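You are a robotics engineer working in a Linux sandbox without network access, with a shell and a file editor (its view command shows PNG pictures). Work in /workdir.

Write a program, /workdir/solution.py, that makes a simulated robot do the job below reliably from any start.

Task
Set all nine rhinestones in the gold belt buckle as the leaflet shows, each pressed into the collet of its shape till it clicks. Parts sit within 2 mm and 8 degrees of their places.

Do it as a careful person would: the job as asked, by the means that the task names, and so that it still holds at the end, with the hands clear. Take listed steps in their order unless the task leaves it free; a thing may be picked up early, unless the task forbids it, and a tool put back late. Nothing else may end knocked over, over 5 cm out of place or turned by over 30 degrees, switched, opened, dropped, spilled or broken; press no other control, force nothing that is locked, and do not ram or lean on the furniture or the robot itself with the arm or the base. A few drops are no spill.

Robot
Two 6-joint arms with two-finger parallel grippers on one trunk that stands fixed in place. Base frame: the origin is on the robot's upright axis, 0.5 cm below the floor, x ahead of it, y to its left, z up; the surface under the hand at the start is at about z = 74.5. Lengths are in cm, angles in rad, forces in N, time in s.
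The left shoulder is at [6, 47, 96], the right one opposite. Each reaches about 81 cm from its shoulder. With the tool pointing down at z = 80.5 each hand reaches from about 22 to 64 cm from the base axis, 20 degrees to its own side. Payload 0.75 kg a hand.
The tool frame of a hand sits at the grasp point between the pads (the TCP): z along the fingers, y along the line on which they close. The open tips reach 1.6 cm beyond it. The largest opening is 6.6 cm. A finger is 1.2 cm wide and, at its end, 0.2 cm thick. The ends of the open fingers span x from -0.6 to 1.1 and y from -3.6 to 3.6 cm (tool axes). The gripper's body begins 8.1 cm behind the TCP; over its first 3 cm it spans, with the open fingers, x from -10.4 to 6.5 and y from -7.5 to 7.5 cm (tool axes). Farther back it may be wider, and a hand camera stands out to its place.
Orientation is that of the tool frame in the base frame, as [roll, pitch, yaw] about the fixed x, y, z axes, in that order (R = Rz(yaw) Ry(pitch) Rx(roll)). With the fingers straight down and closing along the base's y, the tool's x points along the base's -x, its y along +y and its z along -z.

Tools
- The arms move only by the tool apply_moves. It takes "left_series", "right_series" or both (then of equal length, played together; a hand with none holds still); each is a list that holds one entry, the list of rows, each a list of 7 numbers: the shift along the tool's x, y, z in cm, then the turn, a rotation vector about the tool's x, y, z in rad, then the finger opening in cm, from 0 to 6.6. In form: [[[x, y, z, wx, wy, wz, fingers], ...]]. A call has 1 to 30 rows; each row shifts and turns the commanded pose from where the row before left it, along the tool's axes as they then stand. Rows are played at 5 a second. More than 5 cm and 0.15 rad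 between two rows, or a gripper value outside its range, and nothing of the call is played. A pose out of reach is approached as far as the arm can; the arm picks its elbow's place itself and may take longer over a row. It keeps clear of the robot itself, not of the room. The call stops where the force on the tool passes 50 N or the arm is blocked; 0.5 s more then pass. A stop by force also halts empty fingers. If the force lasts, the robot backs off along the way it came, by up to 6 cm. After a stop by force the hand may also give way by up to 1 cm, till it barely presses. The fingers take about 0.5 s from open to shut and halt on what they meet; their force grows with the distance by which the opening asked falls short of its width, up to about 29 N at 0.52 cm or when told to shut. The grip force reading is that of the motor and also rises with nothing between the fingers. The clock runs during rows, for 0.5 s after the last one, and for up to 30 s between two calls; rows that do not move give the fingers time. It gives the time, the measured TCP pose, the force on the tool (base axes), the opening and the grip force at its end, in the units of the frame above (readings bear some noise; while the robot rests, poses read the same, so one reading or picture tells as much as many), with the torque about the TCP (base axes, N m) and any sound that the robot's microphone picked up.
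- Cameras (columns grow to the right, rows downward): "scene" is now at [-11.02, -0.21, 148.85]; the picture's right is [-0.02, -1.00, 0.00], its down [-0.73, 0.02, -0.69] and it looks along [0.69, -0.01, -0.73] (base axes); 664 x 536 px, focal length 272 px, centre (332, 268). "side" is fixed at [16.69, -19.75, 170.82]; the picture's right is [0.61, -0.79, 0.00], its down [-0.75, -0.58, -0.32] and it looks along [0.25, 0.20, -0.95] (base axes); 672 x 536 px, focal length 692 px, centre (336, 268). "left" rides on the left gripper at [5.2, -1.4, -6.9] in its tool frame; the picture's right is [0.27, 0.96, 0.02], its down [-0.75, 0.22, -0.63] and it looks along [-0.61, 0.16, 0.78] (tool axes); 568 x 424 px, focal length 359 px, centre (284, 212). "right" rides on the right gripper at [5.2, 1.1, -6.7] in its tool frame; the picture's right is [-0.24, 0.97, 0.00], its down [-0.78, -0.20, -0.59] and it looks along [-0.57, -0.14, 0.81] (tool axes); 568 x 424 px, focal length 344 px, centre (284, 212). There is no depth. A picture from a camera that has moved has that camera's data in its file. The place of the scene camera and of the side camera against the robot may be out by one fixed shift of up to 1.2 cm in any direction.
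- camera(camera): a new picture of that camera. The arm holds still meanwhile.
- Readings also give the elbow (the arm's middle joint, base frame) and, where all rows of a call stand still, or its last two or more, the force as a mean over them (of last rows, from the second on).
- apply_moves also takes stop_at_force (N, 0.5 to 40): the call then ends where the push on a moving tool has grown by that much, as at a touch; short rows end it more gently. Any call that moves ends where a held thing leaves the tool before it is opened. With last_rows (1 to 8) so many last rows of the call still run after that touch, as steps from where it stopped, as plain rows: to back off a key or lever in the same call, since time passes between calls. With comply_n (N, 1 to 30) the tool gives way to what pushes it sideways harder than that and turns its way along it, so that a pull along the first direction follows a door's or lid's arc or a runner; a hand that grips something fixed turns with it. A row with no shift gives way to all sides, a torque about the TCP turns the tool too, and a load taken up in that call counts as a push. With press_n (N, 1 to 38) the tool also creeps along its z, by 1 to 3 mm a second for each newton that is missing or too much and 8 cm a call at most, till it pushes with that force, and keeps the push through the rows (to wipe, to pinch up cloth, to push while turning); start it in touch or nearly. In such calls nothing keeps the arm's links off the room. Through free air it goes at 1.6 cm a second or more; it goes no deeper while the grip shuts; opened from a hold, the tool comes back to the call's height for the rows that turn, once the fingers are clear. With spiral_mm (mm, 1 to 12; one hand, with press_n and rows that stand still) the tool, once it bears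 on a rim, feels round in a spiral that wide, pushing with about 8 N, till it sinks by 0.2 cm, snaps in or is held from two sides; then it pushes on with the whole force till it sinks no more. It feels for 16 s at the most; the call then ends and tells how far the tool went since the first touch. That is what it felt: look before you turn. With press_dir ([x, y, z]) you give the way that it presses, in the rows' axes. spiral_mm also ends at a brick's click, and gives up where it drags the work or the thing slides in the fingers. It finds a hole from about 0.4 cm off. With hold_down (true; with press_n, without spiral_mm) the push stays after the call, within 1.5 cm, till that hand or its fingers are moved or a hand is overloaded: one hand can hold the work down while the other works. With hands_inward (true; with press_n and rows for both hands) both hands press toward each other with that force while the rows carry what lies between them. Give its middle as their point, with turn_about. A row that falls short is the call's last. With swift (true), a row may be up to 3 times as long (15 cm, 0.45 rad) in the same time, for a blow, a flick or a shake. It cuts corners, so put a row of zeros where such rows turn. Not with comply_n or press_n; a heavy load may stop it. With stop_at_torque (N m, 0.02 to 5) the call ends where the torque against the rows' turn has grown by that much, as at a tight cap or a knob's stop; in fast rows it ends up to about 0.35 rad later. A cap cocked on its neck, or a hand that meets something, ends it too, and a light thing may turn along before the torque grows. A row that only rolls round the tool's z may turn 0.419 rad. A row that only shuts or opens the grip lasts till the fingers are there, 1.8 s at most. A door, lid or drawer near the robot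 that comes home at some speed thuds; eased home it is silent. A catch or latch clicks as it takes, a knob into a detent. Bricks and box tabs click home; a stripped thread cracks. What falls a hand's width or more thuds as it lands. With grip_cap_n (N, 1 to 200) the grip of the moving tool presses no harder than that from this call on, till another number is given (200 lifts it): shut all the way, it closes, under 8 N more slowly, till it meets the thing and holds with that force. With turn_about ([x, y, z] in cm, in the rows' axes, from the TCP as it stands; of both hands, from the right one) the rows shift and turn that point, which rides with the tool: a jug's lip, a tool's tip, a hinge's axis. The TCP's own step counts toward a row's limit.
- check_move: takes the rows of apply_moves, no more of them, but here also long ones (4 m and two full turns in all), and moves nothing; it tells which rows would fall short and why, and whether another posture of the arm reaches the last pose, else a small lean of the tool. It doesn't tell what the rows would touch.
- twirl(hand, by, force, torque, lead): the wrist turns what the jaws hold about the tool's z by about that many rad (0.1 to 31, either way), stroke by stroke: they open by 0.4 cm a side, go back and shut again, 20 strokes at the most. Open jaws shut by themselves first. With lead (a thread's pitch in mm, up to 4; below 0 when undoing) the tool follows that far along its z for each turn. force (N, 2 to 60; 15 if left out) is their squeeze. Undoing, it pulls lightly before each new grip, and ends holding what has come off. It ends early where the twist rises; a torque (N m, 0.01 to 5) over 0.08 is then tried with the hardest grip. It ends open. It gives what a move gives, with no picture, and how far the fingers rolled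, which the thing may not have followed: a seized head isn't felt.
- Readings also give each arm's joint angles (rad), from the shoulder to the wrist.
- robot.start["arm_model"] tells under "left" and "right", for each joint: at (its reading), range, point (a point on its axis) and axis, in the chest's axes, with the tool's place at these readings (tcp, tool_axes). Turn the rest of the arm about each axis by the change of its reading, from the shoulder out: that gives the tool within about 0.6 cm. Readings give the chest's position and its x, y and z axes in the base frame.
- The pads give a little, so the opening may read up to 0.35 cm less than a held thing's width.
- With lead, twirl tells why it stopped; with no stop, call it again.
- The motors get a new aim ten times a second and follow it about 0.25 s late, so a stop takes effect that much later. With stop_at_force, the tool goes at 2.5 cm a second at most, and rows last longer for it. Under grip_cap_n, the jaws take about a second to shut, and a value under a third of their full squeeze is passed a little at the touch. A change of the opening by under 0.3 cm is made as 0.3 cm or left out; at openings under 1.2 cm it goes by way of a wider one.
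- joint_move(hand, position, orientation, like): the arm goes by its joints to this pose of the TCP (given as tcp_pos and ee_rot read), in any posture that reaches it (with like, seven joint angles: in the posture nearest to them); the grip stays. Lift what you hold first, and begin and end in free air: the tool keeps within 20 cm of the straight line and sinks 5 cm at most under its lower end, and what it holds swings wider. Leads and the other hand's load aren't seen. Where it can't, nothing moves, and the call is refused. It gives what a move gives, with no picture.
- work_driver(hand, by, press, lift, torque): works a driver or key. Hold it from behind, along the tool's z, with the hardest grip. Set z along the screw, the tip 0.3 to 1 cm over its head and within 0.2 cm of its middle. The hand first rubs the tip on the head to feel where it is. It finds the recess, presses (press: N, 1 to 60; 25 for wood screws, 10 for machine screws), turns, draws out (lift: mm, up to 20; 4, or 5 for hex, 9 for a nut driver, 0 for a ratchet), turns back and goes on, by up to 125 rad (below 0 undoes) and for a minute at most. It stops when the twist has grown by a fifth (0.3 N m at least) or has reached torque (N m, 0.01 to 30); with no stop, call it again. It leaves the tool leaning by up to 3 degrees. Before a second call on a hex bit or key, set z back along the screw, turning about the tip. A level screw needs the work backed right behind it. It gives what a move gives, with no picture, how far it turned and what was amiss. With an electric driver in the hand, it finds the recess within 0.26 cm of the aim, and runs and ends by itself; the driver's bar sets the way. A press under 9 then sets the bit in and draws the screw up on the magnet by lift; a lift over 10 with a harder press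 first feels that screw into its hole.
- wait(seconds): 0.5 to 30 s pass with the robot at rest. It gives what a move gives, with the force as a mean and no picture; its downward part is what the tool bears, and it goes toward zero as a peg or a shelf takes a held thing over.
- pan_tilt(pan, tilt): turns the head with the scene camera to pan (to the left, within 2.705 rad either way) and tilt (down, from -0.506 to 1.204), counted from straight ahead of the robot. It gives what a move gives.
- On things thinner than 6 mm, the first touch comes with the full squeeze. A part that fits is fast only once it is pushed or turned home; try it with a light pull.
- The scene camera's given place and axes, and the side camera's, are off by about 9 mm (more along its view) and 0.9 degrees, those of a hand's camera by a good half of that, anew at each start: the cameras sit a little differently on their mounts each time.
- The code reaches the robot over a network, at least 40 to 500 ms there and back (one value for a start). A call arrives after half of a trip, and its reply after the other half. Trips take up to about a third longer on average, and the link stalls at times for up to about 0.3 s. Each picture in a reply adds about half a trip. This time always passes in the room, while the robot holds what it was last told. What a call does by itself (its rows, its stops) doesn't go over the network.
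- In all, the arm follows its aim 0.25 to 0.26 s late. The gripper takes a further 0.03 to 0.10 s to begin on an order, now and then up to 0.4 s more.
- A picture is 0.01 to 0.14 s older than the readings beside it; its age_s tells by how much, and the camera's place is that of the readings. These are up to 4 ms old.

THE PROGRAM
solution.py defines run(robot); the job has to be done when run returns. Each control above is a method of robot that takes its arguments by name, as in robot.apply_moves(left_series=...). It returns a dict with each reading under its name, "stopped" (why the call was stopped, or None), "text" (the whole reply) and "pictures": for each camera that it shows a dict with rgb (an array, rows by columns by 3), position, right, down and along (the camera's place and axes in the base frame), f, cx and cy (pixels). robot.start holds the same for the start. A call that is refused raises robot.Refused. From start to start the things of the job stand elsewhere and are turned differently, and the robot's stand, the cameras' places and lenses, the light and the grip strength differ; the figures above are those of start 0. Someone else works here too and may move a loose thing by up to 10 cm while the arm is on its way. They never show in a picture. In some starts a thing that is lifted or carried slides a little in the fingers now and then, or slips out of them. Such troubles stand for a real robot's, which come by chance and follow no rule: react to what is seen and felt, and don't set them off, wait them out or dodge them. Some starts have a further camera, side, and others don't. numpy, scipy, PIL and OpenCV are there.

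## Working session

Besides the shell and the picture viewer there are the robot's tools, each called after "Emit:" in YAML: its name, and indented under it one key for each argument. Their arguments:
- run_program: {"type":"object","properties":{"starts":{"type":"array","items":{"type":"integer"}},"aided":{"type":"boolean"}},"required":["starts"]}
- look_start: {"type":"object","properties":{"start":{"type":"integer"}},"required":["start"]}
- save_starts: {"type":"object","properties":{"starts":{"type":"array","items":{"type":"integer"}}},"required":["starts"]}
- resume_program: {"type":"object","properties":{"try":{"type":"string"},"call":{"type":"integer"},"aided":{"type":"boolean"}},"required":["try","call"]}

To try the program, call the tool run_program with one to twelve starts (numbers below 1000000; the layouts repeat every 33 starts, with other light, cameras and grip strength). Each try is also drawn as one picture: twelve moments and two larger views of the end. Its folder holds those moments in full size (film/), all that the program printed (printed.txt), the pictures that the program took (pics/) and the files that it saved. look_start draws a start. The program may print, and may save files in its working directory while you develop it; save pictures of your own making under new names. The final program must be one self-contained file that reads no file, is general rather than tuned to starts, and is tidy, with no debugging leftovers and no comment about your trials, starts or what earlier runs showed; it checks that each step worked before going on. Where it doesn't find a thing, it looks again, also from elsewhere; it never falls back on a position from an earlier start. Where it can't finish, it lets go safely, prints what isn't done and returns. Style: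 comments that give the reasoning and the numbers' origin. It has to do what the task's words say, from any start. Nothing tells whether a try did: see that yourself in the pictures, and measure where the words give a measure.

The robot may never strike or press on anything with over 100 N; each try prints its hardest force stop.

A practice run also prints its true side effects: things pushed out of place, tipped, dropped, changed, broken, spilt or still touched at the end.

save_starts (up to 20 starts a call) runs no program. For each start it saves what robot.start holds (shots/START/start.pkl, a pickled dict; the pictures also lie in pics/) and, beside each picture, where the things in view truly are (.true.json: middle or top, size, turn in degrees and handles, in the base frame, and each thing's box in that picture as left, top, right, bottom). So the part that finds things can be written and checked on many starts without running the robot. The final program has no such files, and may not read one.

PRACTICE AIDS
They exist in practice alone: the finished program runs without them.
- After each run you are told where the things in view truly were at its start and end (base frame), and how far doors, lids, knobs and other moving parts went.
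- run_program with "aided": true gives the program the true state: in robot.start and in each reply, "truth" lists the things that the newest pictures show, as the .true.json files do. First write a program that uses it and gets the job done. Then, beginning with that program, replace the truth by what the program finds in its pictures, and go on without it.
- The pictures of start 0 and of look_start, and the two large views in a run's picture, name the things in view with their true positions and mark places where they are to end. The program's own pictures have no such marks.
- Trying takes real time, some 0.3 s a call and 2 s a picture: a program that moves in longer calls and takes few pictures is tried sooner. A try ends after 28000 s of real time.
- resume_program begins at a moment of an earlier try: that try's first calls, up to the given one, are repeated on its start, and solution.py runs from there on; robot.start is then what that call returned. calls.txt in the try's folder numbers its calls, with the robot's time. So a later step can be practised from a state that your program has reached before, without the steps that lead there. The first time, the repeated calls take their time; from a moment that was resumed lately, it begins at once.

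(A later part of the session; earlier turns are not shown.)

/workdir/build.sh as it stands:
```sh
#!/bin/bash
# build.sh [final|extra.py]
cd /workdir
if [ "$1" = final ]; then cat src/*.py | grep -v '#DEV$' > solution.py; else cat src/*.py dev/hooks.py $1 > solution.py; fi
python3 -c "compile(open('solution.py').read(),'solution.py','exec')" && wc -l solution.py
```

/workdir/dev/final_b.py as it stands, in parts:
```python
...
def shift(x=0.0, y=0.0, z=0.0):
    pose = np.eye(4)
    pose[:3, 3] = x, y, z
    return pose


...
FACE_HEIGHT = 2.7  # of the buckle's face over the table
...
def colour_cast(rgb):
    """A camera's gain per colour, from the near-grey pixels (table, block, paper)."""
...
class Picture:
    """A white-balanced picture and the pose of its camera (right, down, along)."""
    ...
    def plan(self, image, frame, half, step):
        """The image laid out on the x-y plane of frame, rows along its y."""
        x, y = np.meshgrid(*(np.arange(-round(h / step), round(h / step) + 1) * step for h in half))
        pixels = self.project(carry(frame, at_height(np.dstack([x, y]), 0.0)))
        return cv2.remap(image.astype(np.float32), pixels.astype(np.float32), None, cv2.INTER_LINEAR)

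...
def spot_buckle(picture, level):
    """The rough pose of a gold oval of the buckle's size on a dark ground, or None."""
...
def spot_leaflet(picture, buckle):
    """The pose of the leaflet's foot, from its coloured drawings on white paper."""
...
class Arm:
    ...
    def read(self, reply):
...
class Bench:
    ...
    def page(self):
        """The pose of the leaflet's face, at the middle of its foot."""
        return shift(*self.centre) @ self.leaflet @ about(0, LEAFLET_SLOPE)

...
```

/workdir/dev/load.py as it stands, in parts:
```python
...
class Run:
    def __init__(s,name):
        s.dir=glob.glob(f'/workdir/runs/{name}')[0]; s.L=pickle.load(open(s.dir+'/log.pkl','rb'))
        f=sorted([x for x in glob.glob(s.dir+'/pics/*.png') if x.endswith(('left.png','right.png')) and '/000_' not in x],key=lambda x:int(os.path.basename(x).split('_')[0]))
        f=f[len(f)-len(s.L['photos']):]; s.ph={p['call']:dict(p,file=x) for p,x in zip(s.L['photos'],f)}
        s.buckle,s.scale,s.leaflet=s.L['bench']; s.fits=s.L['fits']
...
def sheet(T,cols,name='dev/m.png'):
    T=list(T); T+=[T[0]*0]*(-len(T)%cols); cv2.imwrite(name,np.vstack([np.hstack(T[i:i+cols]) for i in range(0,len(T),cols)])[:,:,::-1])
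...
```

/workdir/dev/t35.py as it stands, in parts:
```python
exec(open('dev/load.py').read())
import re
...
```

Emit:
run_program:
  starts: [20,21,22,23,24,25,26,27,28,29]

```text
start 20: the program ran to its end; ended at 1442 s after 621 calls; force stops 0; side effects: none; picture: runs/030_start20/film.png
truly, at the start (base frame, cm): 
truly, at the end (base frame, cm): oblong red rhinestone middle [52.3, 0.0, 77.3], turned -98.0 degrees; square green rhinestone middle [52.8, 3.6, 77.3], turned 172.0 degrees; square green rhinestone middle [51.8, -3.6, 77.3], turned 82.0 degrees; pointed purple rhinestone middle [51.4, -6.6, 77.3], turned -98.0 degrees; pointed purple rhinestone middle [53.3, 6.6, 77.3], turned -98.0 degrees; round pink rhinestone middle [49.4, 2.5, 77.3], turned -8.0 degrees; round pink rhinestone middle [55.9, 1.6, 77.3], turned 84.0 degrees; round pink rhinestone middle [55.3, -2.5, 77.3], turned 141.0 degrees; round pink rhinestone middle [48.8, -1.6, 77.3], turned -95.0 degrees; round cream bead middle [40.7, -43.1, 75.5], turned -131.0 degrees; faceted pink bead middle [43.9, -39.5, 75.6], turned -131.0 degrees; bare gold stem middle [41.9, -57.1, 83.3], turned -98.0 degrees; gold spacer bead middle [44.2, -46.2, 75.3], turned -131.0 degrees; gold spacer bead middle [47.4, -42.6, 75.3], turned -131.0 degrees; bead board middle [45.8, -44.4, 74.4], turned -131.0 degrees; faceted blue bead middle [47.7, -49.3, 75.6], turned -131.0 degrees
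Setback: the square green stone isn't where it was
Setback: the round pink stone didn't click

start 21: the program ran to its end; ended at 1100 s after 480 calls; force stops 0; side effects: none; picture: runs/030_start21/film.png
truly, at the start (base frame, cm): oblong red rhinestone middle [51.7, 3.8, 73.9], turned 83.0 degrees; square green rhinestone middle [42.3, -28.1, 74.9], turned -32.0 degrees; square green rhinestone middle [32.7, -0.8, 73.9], turned -154.0 degrees; pointed purple rhinestone middle [32.3, -21.8, 74.9], turned 144.0 degrees; pointed purple rhinestone middle [45.1, 8.0, 73.9], turned -123.0 degrees; round pink rhinestone middle [48.3, 16.8, 74.9], turned 145.0 degrees; round pink rhinestone middle [39.4, -18.2, 74.9], turned 26.0 degrees; round pink rhinestone middle [27.3, -8.7, 73.9], turned -154.0 degrees; round pink rhinestone middle [31.8, 4.2, 73.9], turned -177.0 degrees; stone board middle [41.4, 16.2, 73.8], turned -83.0 degrees; stone board middle [40.8, -23.1, 73.8], turned -78.0 degrees; gold belt buckle middle [43.2, -3.3, 76.1], turned -91.0 degrees; red barrel bead middle [46.0, -37.1, 75.4], turned -35.0 degrees; gold spacer bead middle [43.1, -41.2, 74.8], turned -35.0 degrees; faceted blue bead middle [50.2, -40.1, 75.1], turned -35.0 degrees; faceted pink bead middle [40.3, -45.3, 75.1], turned -35.0 degrees
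truly, at the end (base frame, cm): oblong red rhinestone middle [43.2, -3.4, 76.7], turned 89.0 degrees; square green rhinestone middle [43.2, 0.2, 76.7], turned 90.0 degrees; square green rhinestone middle [43.2, -7.0, 76.7], turned 179.0 degrees; pointed purple rhinestone middle [43.2, -10.1, 76.7], turned 90.0 degrees; pointed purple rhinestone middle [43.3, 3.3, 76.7], turned 90.0 degrees; round pink rhinestone middle [46.5, -1.4, 76.7], turned 50.0 degrees; round pink rhinestone middle [39.9, -5.4, 76.7], turned 29.0 degrees; round pink rhinestone middle [46.5, -5.4, 76.7], turned 30.0 degrees; round pink rhinestone middle [39.9, -1.3, 76.7], turned 151.0 degrees; faceted pink bead middle [40.3, -45.3, 75.1], turned -35.0 degrees; gold spacer bead middle [43.1, -41.2, 74.8], turned -35.0 degrees; round cream bead middle [44.5, -48.2, 75.0], turned -35.0 degrees; red barrel bead middle [46.0, -37.1, 75.4], turned -35.0 degrees; bead board middle [45.2, -42.7, 73.8], turned -35.0 degrees; gold spacer bead middle [47.4, -44.1, 74.8], turned -35.0 degrees; bare gold stem middle [40.6, -61.3, 82.5], turned -91.0 degrees

start 22: the program ran to its end; ended at 1173 s after 463 calls; force stops 0; side effects: none; picture: runs/030_start22/film.png
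truly, at the start (base frame, cm): oblong red rhinestone middle [37.0, 23.0, 75.0], turned -9.0 degrees; square green rhinestone middle [40.8, -24.4, 75.0], turned -41.0 degrees; square green rhinestone middle [56.2, 17.6, 75.9], turned 65.0 degrees; pointed purple rhinestone middle [28.8, -13.9, 75.0], turned -8.0 degrees; pointed purple rhinestone middle [65.9, 24.8, 75.0], turned 140.0 degrees; round pink rhinestone middle [57.6, -6.6, 75.0], turned -93.0 degrees; round pink rhinestone middle [33.6, -12.9, 75.0], turned -74.0 degrees; round pink rhinestone middle [31.1, 3.0, 75.0], turned -137.0 degrees; round pink rhinestone middle [37.6, 2.5, 75.0], turned -58.0 degrees; gold belt buckle middle [49.8, 2.2, 77.0], turned -101.0 degrees; stone board middle [45.9, -19.9, 74.9], turned -133.0 degrees; stone board middle [52.2, 18.8, 74.9], turned -102.0 degrees; faceted pink bead middle [33.1, -34.3, 76.1], turned -117.0 degrees; red barrel bead middle [41.6, -38.5, 76.3], turned -117.0 degrees; bead board middle [36.2, -38.6, 74.8], turned -117.0 degrees; leaflet middle [74.8, -5.2, 88.2], turned -90.0 degrees
truly, at the end (base frame, cm): oblong red rhinestone middle [49.8, 2.3, 77.6], turned -101.0 degrees; square green rhinestone middle [49.1, -1.1, 77.6], turned -12.0 degrees; square green rhinestone middle [50.4, 5.7, 77.6], turned 169.0 degrees; pointed purple rhinestone middle [48.5, -4.1, 77.6], turned 79.0 degrees; pointed purple rhinestone middle [51.0, 8.7, 77.6], turned 79.0 degrees; round pink rhinestone middle [47.0, 4.9, 77.6], turned -160.0 degrees; round pink rhinestone middle [52.5, -0.3, 77.6], turned 79.0 degrees; round pink rhinestone middle [53.3, 3.6, 77.6], turned 19.0 degrees; round pink rhinestone middle [46.3, 1.0, 77.6], turned 106.0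 degrees; round cream bead middle [30.8, -38.7, 76.0], turned -117.0 degrees; gold spacer bead middle [35.1, -40.8, 75.7], turned -117.0 degrees; bare gold stem middle [36.7, -54.3, 83.9], turned -101.0 degrees; faceted pink bead middle [33.1, -34.3, 76.1], turned -117.0 degrees; faceted blue bead middle [39.3, -43.0, 76.1], turned -117.0 degrees; gold spacer bead middle [37.3, -36.4, 75.7], turned -117.0 degrees; bead board middle [36.2, -38.6, 74.8], turned -117.0 degrees

start 23: the program ran to its end; ended at 1673 s after 736 calls; force stops 0; side effects: none; picture: runs/030_start23/film.png
truly, at the start (base frame, cm): oblong red rhinestone middle [37.2, 24.8, 76.3], turned 54.0 degrees; square green rhinestone middle [36.7, 12.8, 75.3], turned 6.0 degrees; square green rhinestone middle [45.2, 16.6, 76.3], turned -136.0 degrees; pointed purple rhinestone middle [44.9, -12.4, 76.3], turned -170.0 degrees; pointed purple rhinestone middle [55.6, -2.1, 75.3], turned 32.0 degrees; round pink rhinestone middle [36.0, -0.3, 75.3], turned -11.0 degrees; round pink rhinestone middle [26.9, -11.7, 75.3], turned 31.0 degrees; round pink rhinestone middle [53.9, 13.5, 75.3], turned 41.0 degrees; round pink rhinestone middle [49.6, -29.7, 75.3], turned 119.0 degrees; stone board middle [42.0, 19.9, 75.2], turned -106.0 degrees; gold belt buckle middle [46.0, 1.4, 77.3], turned -90.0 degrees; stone board middle [46.7, -15.8, 75.2], turned -88.0 degrees; leaflet middle [72.3, 1.9, 88.2], turned -101.0 degrees; faceted pink bead middle [39.6, -41.1, 76.4], turned -76.0 degrees; gold spacer bead middle [44.3, -39.9, 76.1], turned -76.0 degrees; red barrel bead middle [49.0, -38.7, 76.7], turned -76.0 degrees
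truly, at the end (base frame, cm): oblong red rhinestone middle [46.1, 1.5, 77.9], turned 90.0 degrees; square green rhinestone middle [46.1, -2.0, 77.9], turned -90.0 degrees; square green rhinestone middle [46.1, 4.9, 77.9], turned 180.0 degrees; pointed purple rhinestone middle [46.1, -5.0, 77.9], turned -90.0 degrees; pointed purple rhinestone middle [46.1, 7.9, 77.9], turned -90.0 degrees; round pink rhinestone middle [42.9, 3.4, 77.9], turned -1.0 degrees; round pink rhinestone middle [49.3, -0.5, 77.9], turned -147.0 degrees; round pink rhinestone middle [42.9, -0.5, 77.9], turned 91.0 degrees; round pink rhinestone middle [49.3, 3.4, 77.9], turned 180.0 degrees; faceted pink bead middle [39.6, -41.1, 76.4], turned -76.0 degrees; round cream bead middle [40.8, -46.0, 76.3], turned -76.0 degrees; gold spacer bead middle [44.3, -39.9, 76.1], turned -76.0 degrees; bare gold stem middle [43.6, -56.5, 84.3], turned -90.0 degrees; gold spacer bead middle [45.6, -44.8, 76.1], turned -76.0 degrees; bead board middle [44.9, -42.4, 75.2], turned -76.0 degrees; red barrel bead middle [49.0, -38.7, 76.7], turned -76.0 degrees
Setback: the pointed purple stone isn't where it was
Setback: the pointed purple stone didn't click
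Setback: the pointed purple stone didn't click
Setback: the pointed purple stone didn't click

start 24: the program ran to its end; ended at 2216 s after 1101 calls; force stops 0; side effects: none; picture: runs/030_start24/film.png
truly, at the start (base frame, cm): oblong red rhinestone middle [43.2, 13.1, 75.0], turned -135.0 degrees; square green rhinestone middle [61.9, -3.1, 74.3], turned -18.0 degrees; square green rhinestone middle [40.8, -1.6, 74.3], turned 110.0 degrees; pointed purple rhinestone middle [33.0, -18.4, 74.3], turned 31.0 degrees; pointed purple rhinestone middle [38.2, 5.7, 74.3], turned 40.0 degrees; round pink rhinestone middle [39.4, -22.7, 74.3], turned -42.0 degrees; round pink rhinestone middle [30.9, -13.0, 74.3], turned -43.0 degrees; round pink rhinestone middle [34.4, -10.1, 74.3], turned 60.0 degrees; round pink rhinestone middle [52.5, -3.0, 74.3], turned 8.0 degrees; gold belt buckle middle [50.5, -15.1, 76.4], turned -103.0 degrees; stone board middle [44.2, -33.2, 74.2], turned -103.0 degrees; stone board middle [51.0, 6.6, 74.2], turned -104.0 degrees; red barrel bead middle [37.3, -47.7, 75.6], turned -84.0 degrees; gold spacer bead middle [32.5, -48.3, 75.1], turned -84.0 degrees; faceted pink bead middle [27.6, -48.8, 75.4], turned -84.0 degrees
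truly, at the end (base frame, cm): oblong red rhinestone middle [50.4, -15.1, 77.0], turned 77.0 degrees; square green rhinestone middle [49.6, -18.6, 77.0], turned 77.0 degrees; square green rhinestone middle [51.2, -11.7, 77.0], turned -14.0 degrees; pointed purple rhinestone middle [48.9, -21.5, 77.0], turned 77.0 degrees; pointed purple rhinestone middle [51.9, -8.8, 77.0], turned -103.0 degrees; round pink rhinestone middle [54.0, -13.9, 77.0], turned -44.0 degrees; round pink rhinestone middle [53.1, -17.8, 77.0], turned 166.0 degrees; round pink rhinestone middle [46.8, -16.3, 77.0], turned 78.0 degrees; round pink rhinestone middle [47.7, -12.5, 77.0], turned 108.0 degrees; faceted pink bead middle [27.6, -48.8, 75.4], turned -84.0 degrees; gold spacer bead middle [32.5, -48.3, 75.1], turned -84.0 degrees; red barrel bead middle [37.3, -47.7, 75.6], turned -84.0 degrees; round cream bead middle [28.1, -53.9, 75.3], turned -84.0 degrees; gold spacer bead middle [33.0, -53.4, 75.1], turned -84.0 degrees; bead board middle [32.7, -50.8, 74.2], turned -84.0 degrees; faceted blue bead middle [37.9, -52.8, 75.4], turned -84.0 degrees
Setback: there is no view of the place
Setback: a finger met something beside the stone
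Setback: the square green stone didn't click
Setback: the square green stone didn't click
Setback: the square green stone didn't click
Setback: a finger met something beside the stone
Setback: there is no view of the place
Setback: the square green stone didn't click
Setback: the square green stone didn't click
Setback: there is no view of the place
Setback: the square green stone didn't click
Setback: the square green stone didn't click
Setback: the square green stone didn't click
Setback: there is no view of the place
Setback: the round pink stone didn't click

start 25: the program ran to its end; ended at 1178 s after 501 calls; force stops 0; side effects: none; picture: runs/030_start25/film.png
truly, at the start (base frame, cm): oblong red rhinestone middle [44.4, 9.5, 75.7], turned -88.0 degrees; square green rhinestone middle [39.8, -45.5, 74.7], turned -51.0 degrees; square green rhinestone middle [35.5, 4.3, 74.7], turned -36.0 degrees; pointed purple rhinestone middle [29.9, -15.9, 74.7], turned -30.0 degrees; pointed purple rhinestone middle [32.5, -2.5, 74.7], turned 160.0 degrees; round pink rhinestone middle [25.0, -17.7, 74.7], turned 135.0 degrees; round pink rhinestone middle [27.6, -35.3, 74.7], turned -115.0 degrees; round pink rhinestone middle [30.9, -28.6, 74.7], turned 30.0 degrees; round pink rhinestone middle [37.7, -15.4, 74.7], turned -37.0 degrees; stone board middle [48.1, 6.6, 74.6], turned -97.0 degrees; gold belt buckle middle [46.0, -14.2, 76.8], turned -94.0 degrees; stone board middle [45.5, -32.4, 74.6], turned -110.0 degrees; leaflet middle [67.3, -18.6, 87.0], turned -90.0 degrees; faceted pink bead middle [38.0, -53.9, 75.8], turned -80.0 degrees; gold spacer bead middle [42.7, -53.0, 75.5], turned -80.0 degrees; red barrel bead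 middle [47.4, -52.1, 76.1], turned -80.0 degrees
truly, at the end (base frame, cm): oblong red rhinestone middle [46.0, -14.1, 77.4], turned -94.0 degrees; square green rhinestone middle [46.2, -10.6, 77.4], turned -94.0 degrees; square green rhinestone middle [45.8, -17.6, 77.4], turned 88.0 degrees; pointed purple rhinestone middle [46.4, -7.6, 77.4], turned -94.0 degrees; pointed purple rhinestone middle [45.6, -20.7, 77.4], turned 87.0 degrees; round pink rhinestone middle [42.6, -15.9, 77.4], turned 116.0 degrees; round pink rhinestone middle [49.1, -16.3, 77.4], turned 26.0 degrees; round pink rhinestone middle [49.3, -12.4, 77.4], turned 86.0 degrees; round pink rhinestone middle [42.9, -12.0, 77.4], turned -32.0 degrees; faceted pink bead middle [38.0, -53.9, 75.8], turned -80.0 degrees; gold spacer bead middle [42.7, -53.0, 75.5], turned -80.0 degrees; round cream bead middle [38.9, -58.8, 75.7], turned -80.0 degrees; red barrel bead middle [47.4, -52.1, 76.1], turned -80.0 degrees; bead board middle [43.2, -55.5, 74.6], turned -80.0 degrees; stone board middle [45.5, -32.4, 74.6], turned -110.0 degrees; gold spacer bead middle [43.6, -57.9, 75.5], turned -80.0 degrees
Setback: the square green stone isn't where it was

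start 26: the program ran to its end; ended at 1460 s after 605 calls; force stops 0; side effects: none; picture: runs/030_start26/film.png
truly, at the start (base frame, cm): oblong red rhinestone middle [65.3, 14.9, 73.9], turned -121.0 degrees; square green rhinestone middle [37.7, 4.0, 73.9], turned -140.0 degrees; square green rhinestone middle [33.4, 9.2, 73.9], turned 165.0 degrees; pointed purple rhinestone middle [50.2, -17.3, 73.9], turned 72.0 degrees; pointed purple rhinestone middle [39.9, 15.4, 73.9], turned -17.0 degrees; round pink rhinestone middle [35.4, 24.7, 73.9], turned -59.0 degrees; round pink rhinestone middle [36.4, -10.2, 73.9], turned 80.0 degrees; round pink rhinestone middle [61.1, 12.0, 73.9], turned 164.0 degrees; round pink rhinestone middle [59.7, 17.9, 73.9], turned 126.0 degrees; stone board middle [56.3, -4.6, 73.8], turned -87.0 degrees; gold belt buckle middle [52.3, 14.0, 76.1], turned -79.0 degrees; faceted pink bead middle [57.0, -26.6, 75.0], turned -116.0 degrees; round cream bead middle [54.9, -31.1, 74.9], turned -116.0 degrees; stone board middle [47.7, 34.2, 73.8], turned -81.0 degrees; gold spacer bead middle [61.3, -28.7, 74.7], turned -116.0 degrees; bead board middle [60.2, -30.9, 73.8], turned -116.0 degrees
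truly, at the end (base frame, cm): oblong red rhinestone middle [52.2, 14.0, 76.7], turned -79.0 degrees; square green rhinestone middle [51.6, 17.5, 76.7], turned -169.0 degrees; square green rhinestone middle [52.9, 10.5, 76.7], turned -79.0 degrees; pointed purple rhinestone middle [53.5, 7.4, 76.7], turned 101.0 degrees; pointed purple rhinestone middle [51.0, 20.6, 76.7], turned -79.0 degrees; round pink rhinestone middle [55.1, 16.6, 76.7], turned -79.0 degrees; round pink rhinestone middle [55.9, 12.6, 76.7], turned 131.0 degrees; round pink rhinestone middle [49.4, 11.4, 76.7], turned -49.0 degrees; round pink rhinestone middle [48.6, 15.4, 76.7], turned 160.0 degrees; stone board middle [47.7, 34.2, 73.8], turned -81.0 degrees; round cream bead middle [54.9, -31.1, 74.9], turned -116.0 degrees; bare gold stem middle [60.9, -43.4, 82.1], turned -79.0 degrees; gold spacer bead middle [59.2, -33.1, 74.7], turned -116.0 degrees; faceted pink bead middle [57.0, -26.6, 75.0], turned -116.0 degrees

start 27: the program ran to its end; ended at 1223 s after 561 calls; force stops 0; side effects: none; picture: runs/030_start27/film.png
truly, at the start (base frame, cm): oblong red rhinestone middle [62.7, 25.0, 75.3], turned -95.0 degrees; square green rhinestone middle [26.0, -24.8, 75.3], turned 71.0 degrees; square green rhinestone middle [47.0, 21.5, 76.3], turned -91.0 degrees; pointed purple rhinestone middle [40.9, 2.6, 75.3], turned -56.0 degrees; pointed purple rhinestone middle [45.4, -17.6, 76.3], turned -165.0 degrees; round pink rhinestone middle [53.5, 12.4, 75.3], turned 30.0 degrees; round pink rhinestone middle [35.8, 0.2, 75.3], turned 128.0 degrees; round pink rhinestone middle [42.6, 22.7, 76.3], turned -78.0 degrees; round pink rhinestone middle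 [46.0, -24.6, 75.3], turned -8.0 degrees; stone board middle [40.5, -14.4, 75.1], turned 89.0 degrees; faceted pink bead middle [42.5, -37.7, 76.3], turned -124.0 degrees; gold belt buckle middle [49.9, 2.1, 77.4], turned -98.0 degrees; round cream bead middle [39.7, -41.8, 76.2], turned -124.0 degrees; gold spacer bead middle [46.4, -40.3, 76.0], turned -124.0 degrees; stone board middle [43.7, 25.2, 75.1], turned 72.0 degrees; bead board middle [45.1, -42.4, 75.1], turned -124.0 degrees
truly, at the end (base frame, cm): oblong red rhinestone middle [49.9, 2.1, 78.0], turned -97.0 degrees; square green rhinestone middle [49.5, -1.4, 78.0], turned -7.0 degrees; square green rhinestone middle [50.4, 5.7, 78.0], turned -97.0 degrees; pointed purple rhinestone middle [50.7, 8.7, 78.0], turned -97.0 degrees; pointed purple rhinestone middle [49.1, -4.5, 78.0], turned -97.0 degrees; round pink rhinestone middle [46.9, 4.5, 78.0], turned -127.0 degrees; round pink rhinestone middle [46.5, 0.5, 78.0], turned 85.0 degrees; round pink rhinestone middle [53.4, 3.7, 78.0], turned -157.0 degrees; round pink rhinestone middle [52.9, -0.3, 78.0], turned 53.0 degrees; round cream bead middle [39.7, -41.8, 76.2], turned -124.0 degrees; bare gold stem middle [40.3, -55.2, 83.0], turned -98.0 degrees; faceted pink bead middle [42.5, -37.7, 76.3], turned -124.0 degrees; gold spacer bead middle [43.7, -44.4, 76.0], turned -124.0 degrees; gold spacer bead middle [46.4, -40.3, 76.0], turned -124.0 degrees; bead board middle [45.1, -42.4, 75.1], turned -124.0 degrees; faceted blue bead middle [47.6, -47.1, 76.3], turned -124.0 degrees
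Setback: there is no view of the place
Setback: the square green stone isn't where it was

start 28: the program ran to its end; ended at 1260 s after 559 calls; force stops 0; side effects: none; picture: runs/030_start28/film.png
truly, at the start (base frame, cm): oblong red rhinestone middle [41.6, 4.0, 74.6], turned -104.0 degrees; square green rhinestone middle [36.2, -14.1, 74.6], turned -16.0 degrees; square green rhinestone middle [50.7, -11.0, 75.6], turned -127.0 degrees; pointed purple rhinestone middle [34.7, 14.2, 74.6], turned -12.0 degrees; pointed purple rhinestone middle [48.7, 22.1, 75.6], turned -46.0 degrees; round pink rhinestone middle [59.5, 16.1, 74.6], turned 138.0 degrees; round pink rhinestone middle [50.9, -17.2, 75.6], turned 33.0 degrees; round pink rhinestone middle [35.2, -1.2, 74.6], turned 4.0 degrees; round pink rhinestone middle [43.3, -25.2, 74.6], turned 15.0 degrees; stone board middle [48.5, 23.7, 74.4], turned -83.0 degrees; stone board middle [53.5, -15.8, 74.4], turned -95.0 degrees; gold belt buckle middle [53.0, 2.9, 76.7], turned -86.0 degrees; gold spacer bead middle [55.6, -35.4, 75.4], turned -55.0 degrees; red barrel bead middle [59.7, -32.6, 75.9], turned -55.0 degrees; bead board middle [57.1, -37.5, 74.4], turned -55.0 degrees; gold spacer bead middle [58.5, -39.6, 75.4], turned -55.0 degrees
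truly, at the end (base frame, cm): oblong red rhinestone middle [53.1, 2.9, 77.3], turned -85.0 degrees; square green rhinestone middle [52.8, 6.5, 77.3], turned -175.0 degrees; square green rhinestone middle [53.4, -0.7, 77.3], turned -86.0 degrees; pointed purple rhinestone middle [53.6, -3.8, 77.3], turned -85.0 degrees; pointed purple rhinestone middle [52.5, 9.6, 77.3], turned -85.0 degrees; round pink rhinestone middle [49.6, 4.7, 77.3], turned 155.0 degrees; round pink rhinestone middle [56.5, 1.2, 77.3], turned 155.0 degrees; round pink rhinestone middle [49.9, 0.6, 77.3], turned 126.0 degrees; round pink rhinestone middle [56.2, 5.2, 77.3], turned 154.0 degrees; round cream bead middle [54.5, -42.4, 75.6], turned -55.0 degrees; bare gold stem middle [55.1, -55.1, 83.2], turned -86.0 degrees; stone board middle [48.5, 23.7, 74.4], turned -83.0 degrees; bead board middle [57.1, -37.5, 74.4], turned -55.0 degrees; red barrel bead middle [59.7, -32.6, 75.9], turned -55.0 degrees
Setback: the round pink stone isn't where it was

start 29: the program ran to its end; ended at 1144 s after 536 calls; force stops 0; side effects: none; picture: runs/030_start29/film.png
truly, at the start (base frame, cm): oblong red rhinestone middle [52.1, 6.6, 74.8], turned -129.0 degrees; square green rhinestone middle [29.3, -28.1, 74.8], turned 134.0 degrees; square green rhinestone middle [32.2, -20.9, 74.8], turned -53.0 degrees; pointed purple rhinestone middle [27.2, -20.2, 74.8], turned -71.0 degrees; pointed purple rhinestone middle [44.2, -2.8, 75.7], turned 92.0 degrees; round pink rhinestone middle [47.8, -9.9, 74.8], turned -165.0 degrees; round pink rhinestone middle [37.1, -22.2, 74.8], turned 49.0 degrees; round pink rhinestone middle [43.0, -8.4, 74.8], turned 25.0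 degrees; round pink rhinestone middle [44.2, -39.1, 75.7], turned -174.0 degrees; stone board middle [46.9, -1.3, 74.7], turned -100.0 degrees; stone board middle [38.7, -40.2, 74.7], turned -88.0 degrees; red barrel bead middle [35.0, -51.8, 76.1], turned -71.0 degrees; gold spacer bead middle [30.7, -53.4, 75.5], turned -71.0 degrees; gold belt buckle middle [45.1, -19.9, 76.8], turned -104.0 degrees; faceted pink bead middle [26.3, -54.9, 75.8], turned -71.0 degrees; faceted blue bead middle [36.6, -56.4, 75.8], turned -71.0 degrees
truly, at the end (base frame, cm): oblong red rhinestone middle [45.2, -19.8, 77.4], turned -103.0 degrees; square green rhinestone middle [44.4, -23.2, 77.4], turned -13.0 degrees; square green rhinestone middle [46.0, -16.5, 77.4], turned 167.0 degrees; pointed purple rhinestone middle [43.8, -26.0, 77.4], turned 77.0 degrees; pointed purple rhinestone middle [46.7, -13.6, 77.4], turned 77.0 degrees; round pink rhinestone middle [41.7, -21.0, 77.4], turned -8.0 degrees; round pink rhinestone middle [42.6, -17.2, 77.4], turned 45.0 degrees; round pink rhinestone middle [48.7, -18.6, 77.4], turned 102.0 degrees; round pink rhinestone middle [47.8, -22.4, 77.4], turned 136.0 degrees; red barrel bead middle [35.0, -51.8, 76.1], turned -71.0 degrees; gold spacer bead middle [30.7, -53.4, 75.5], turned -71.0 degrees; faceted pink bead middle [26.3, -54.9, 75.8], turned -71.0 degrees; stone board middle [38.7, -40.2, 74.7], turned -88.0 degrees; faceted blue bead middle [36.6, -56.4, 75.8], turned -71.0 degrees; bead board middle [31.5, -55.6, 74.6], turned -71.0 degrees; gold spacer bead middle [32.3, -57.9, 75.5], turned -71.0 degrees
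```

```bash
cd /workdir && cat > dev/t36.py <<'E'
import sys,glob,cv2,numpy as np,os,json
exec(open('dev/load.py').read())
A=[];B=[]
for d in sorted(glob.glob('runs/%s_*'%sys.argv[1])):
    fs=sorted(glob.glob(d+'/pics/*.png'),key=lambda x:int(os.path.basename(x).split('_')[0]))
    im=cv2.resize(cv2.imread(fs[-1]),(400,300))[:,:,::-1]; im=(255*(im/255.)**.7).astype(np.uint8).copy(); cv2.putText(im,d[9:],(4,20),0,.7,(0,255,0),2); A.append(im)
    f=[x for x in fs if 'scene' in x][-1]; data=json.load(open(f[:-3]+'json')); data['rgb']=cv2.imread(f)[:,:,::-1]
    P=Picture(data,colour_cast(data['rgb'])); b=spot_buckle(P,74+FACE_HEIGHT); be=Bench(b,spot_leaflet(P,b))
    im=P.plan(P.rgb,be.page@shift(0,15,0),(22,16.5),0.11)[::-1]; im=(im*255/np.percentile(im,97)).clip(0,255).astype(np.uint8).copy(); cv2.putText(im,d[9:],(300,20),0,.6,(0,160,0),2); B.append(im)
sheet(A,4,'dev/m1.png'); sheet(B,4,'dev/m2.png')
E
rm -f dev/m*.png; python3 dev/t36.py 030
```

```text
(no output)
```

View /workdir/dev/m1.png

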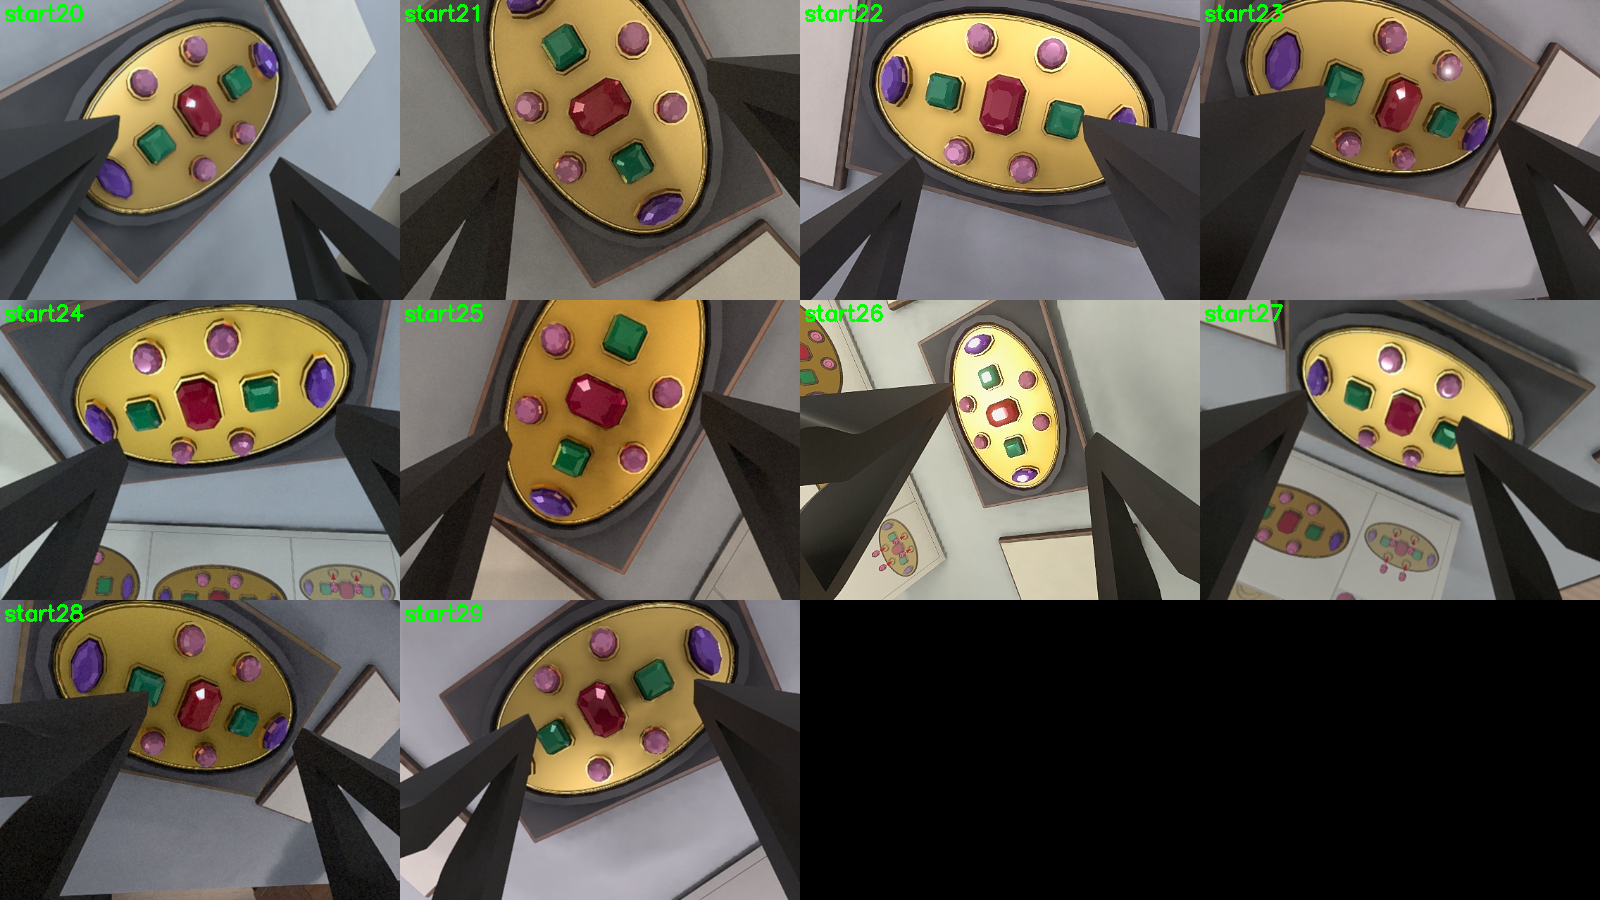

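View /workdir/dev/m2.png

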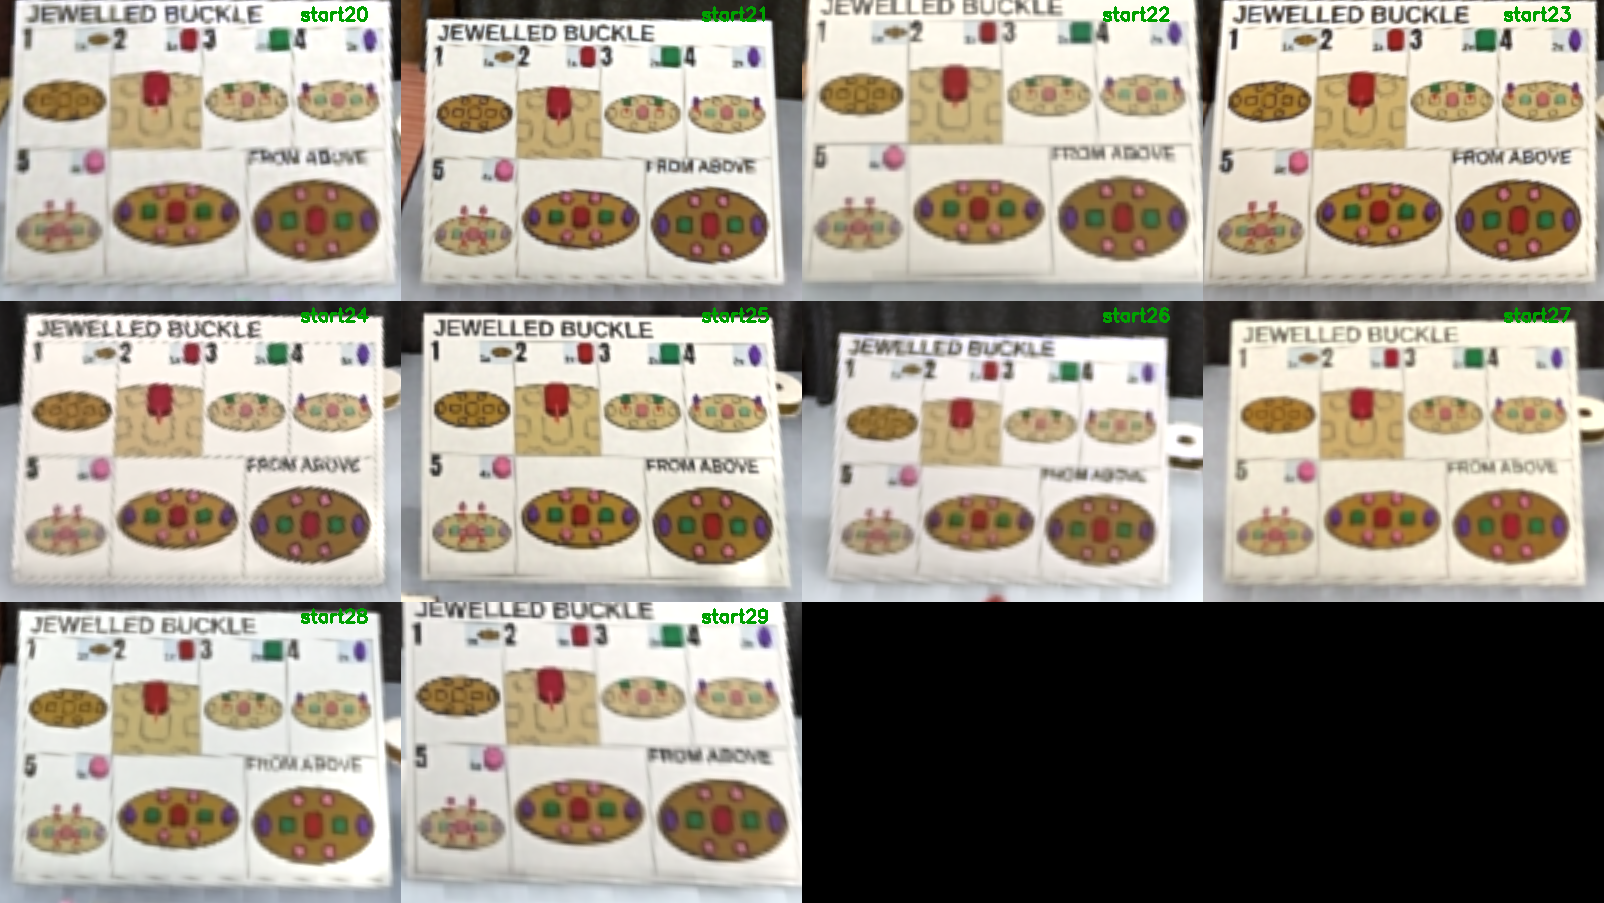

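```bash
cd /workdir && cat > dev/raw2.py <<'E'
# small sheet of all hand pictures of a run between two picture numbers
import sys,glob,cv2,os,numpy as np
a,b=int(sys.argv[2]),int(sys.argv[3]); T=[]
for f in sorted(glob.glob('runs/'+sys.argv[1]+'/pics/*.png'),key=lambda x:int(os.path.basename(x).split('_')[0])):
    n=int(os.path.basename(f).split('_')[0])
    if a<=n<=b:
        im=cv2.imread(f); hsv=cv2.cvtColor(im,cv2.COLOR_BGR2HSV); g=((abs(hsv[...,0].astype(int)-21)<8)&(hsv[...,1]>120))[60:260,184:384].mean()
        if g<.25: continue
        im=(255*(im[60:260,184:384]/255.)**.7).astype(np.uint8); cv2.putText(im,os.path.basename(f)[:-4],(2,14),0,.5,(255,255,255),2); T.append(im)
T=T[:56]; T+=[T[0]*0]*(-len(T)%8)
cv2.imwrite('dev/m.png',np.vstack([np.hstack(T[i:i+8]) for i in range(0,len(T),8)]))
E
rm -f dev/m*.png; python3 dev/raw2.py 030_start24 150 900; ./build.sh
```

```text
1835 solution.py
```

View /workdir/dev/m.png

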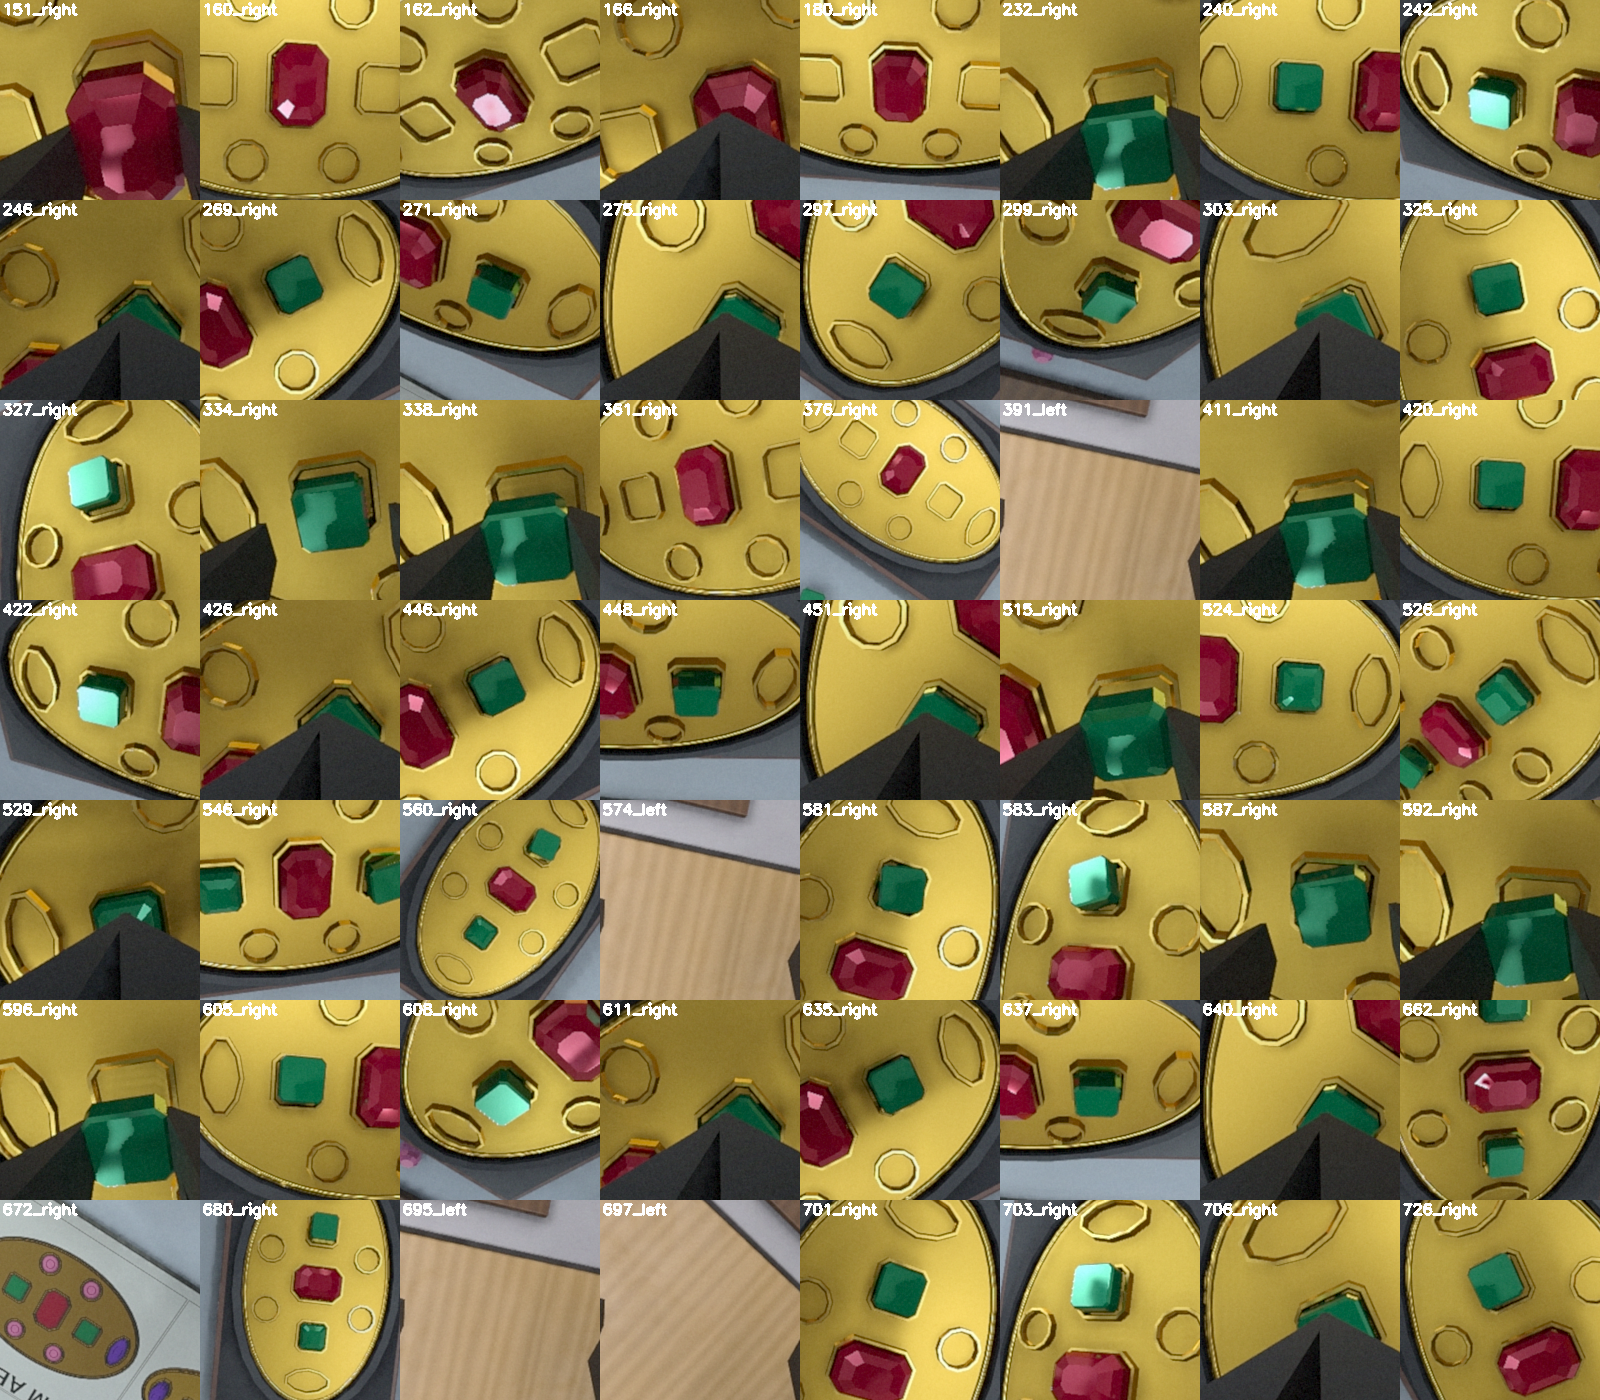

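```bash
cd /workdir && sed -i 's/if g<.25: continue/gr=((abs(hsv[...,0].astype(int)-75)<20)\&(hsv[...,1]>90))[100:220,224:344].mean()\n        if gr<.03: continue/' dev/raw2.py && rm -f dev/m*.png; python3 dev/raw2.py 030_start24 181 231; cp dev/m.png dev/m1.png; python3 dev/raw2.py 030_start24 340 411; cp dev/m.png dev/m2.png;  python3 dev/raw2.py 030_start24 726 900; python3 -c "
import cv2,numpy as np
cv2.imwrite('dev/m.png',np.vstack([cv2.imread('dev/%s.png'%n) for n in ('m1','m2','m')]))"
```

```text
(no output)
```

View /workdir/dev/m.png

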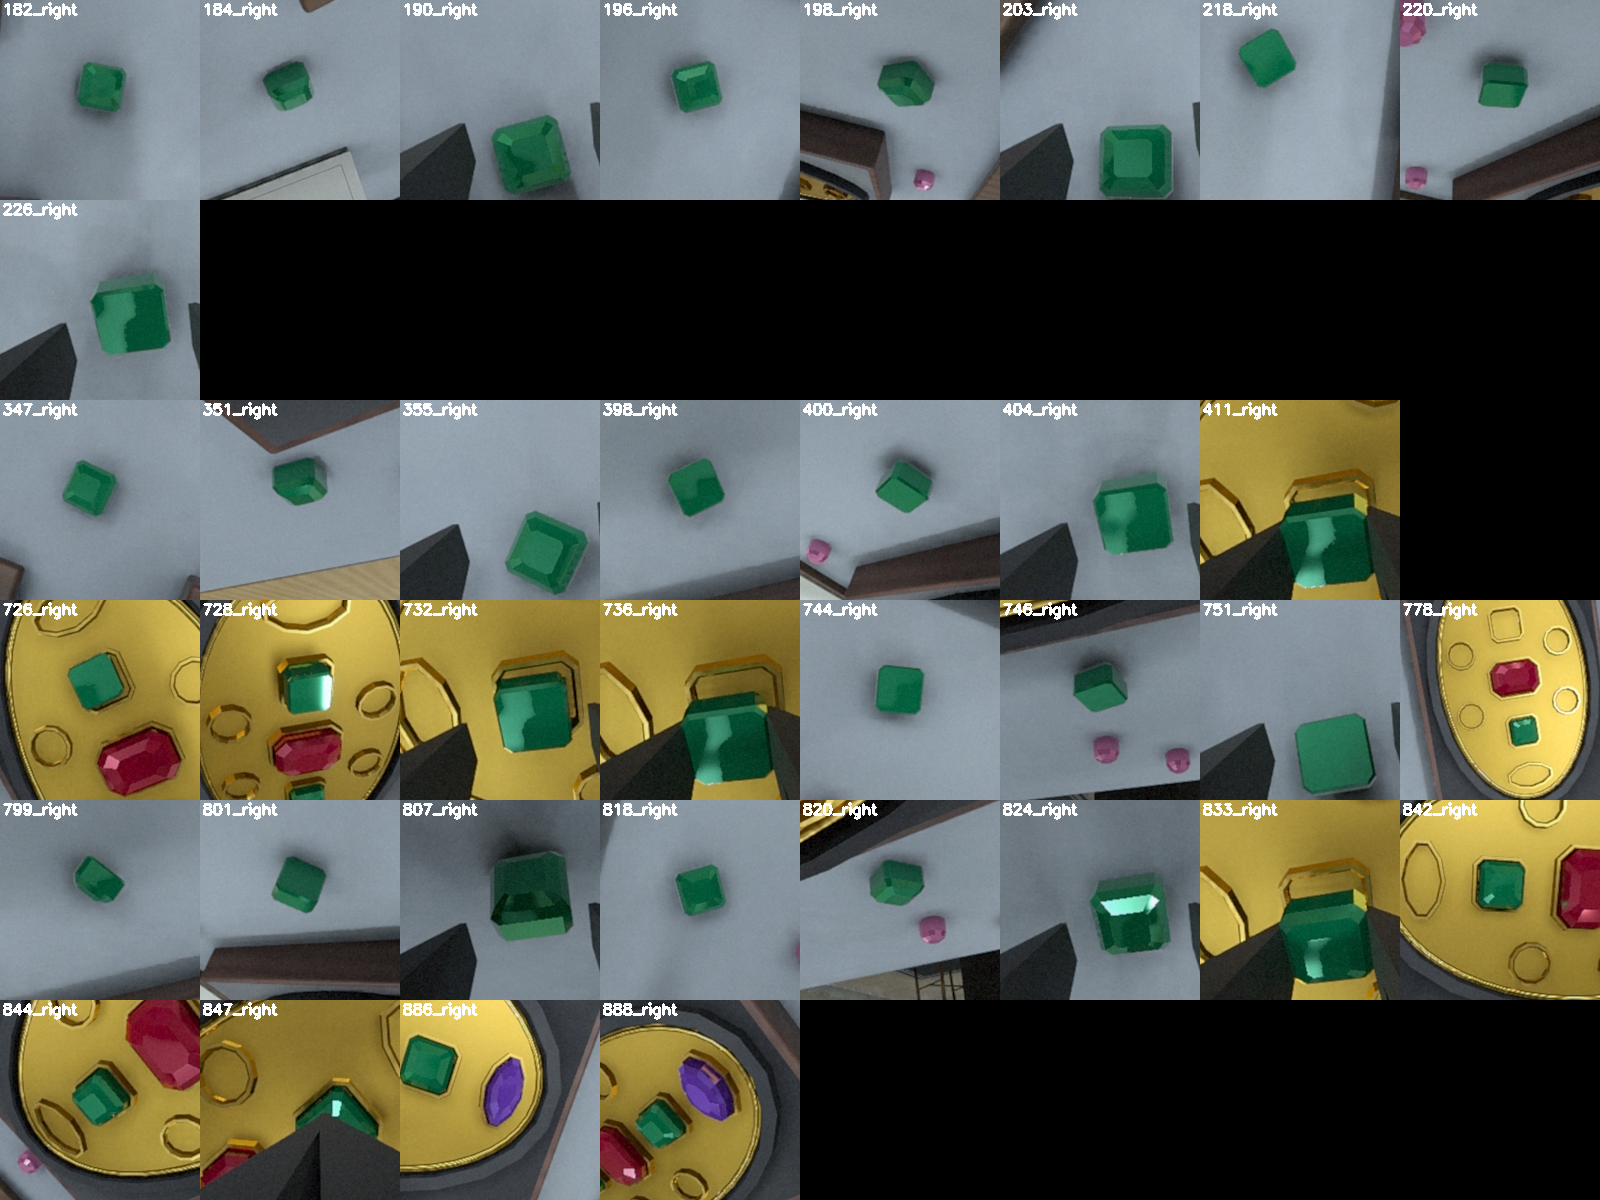

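Emit:
save_starts:
  starts: [23,24]

```text
shots/23: start.pkl, pics/000_scene.true.json, pics/000_right.true.json, pics/000_left.true.json, pics/000_side.true.json
shots/24: start.pkl, pics/000_scene.true.json, pics/000_right.true.json, pics/000_left.true.json, pics/000_side.true.json
```

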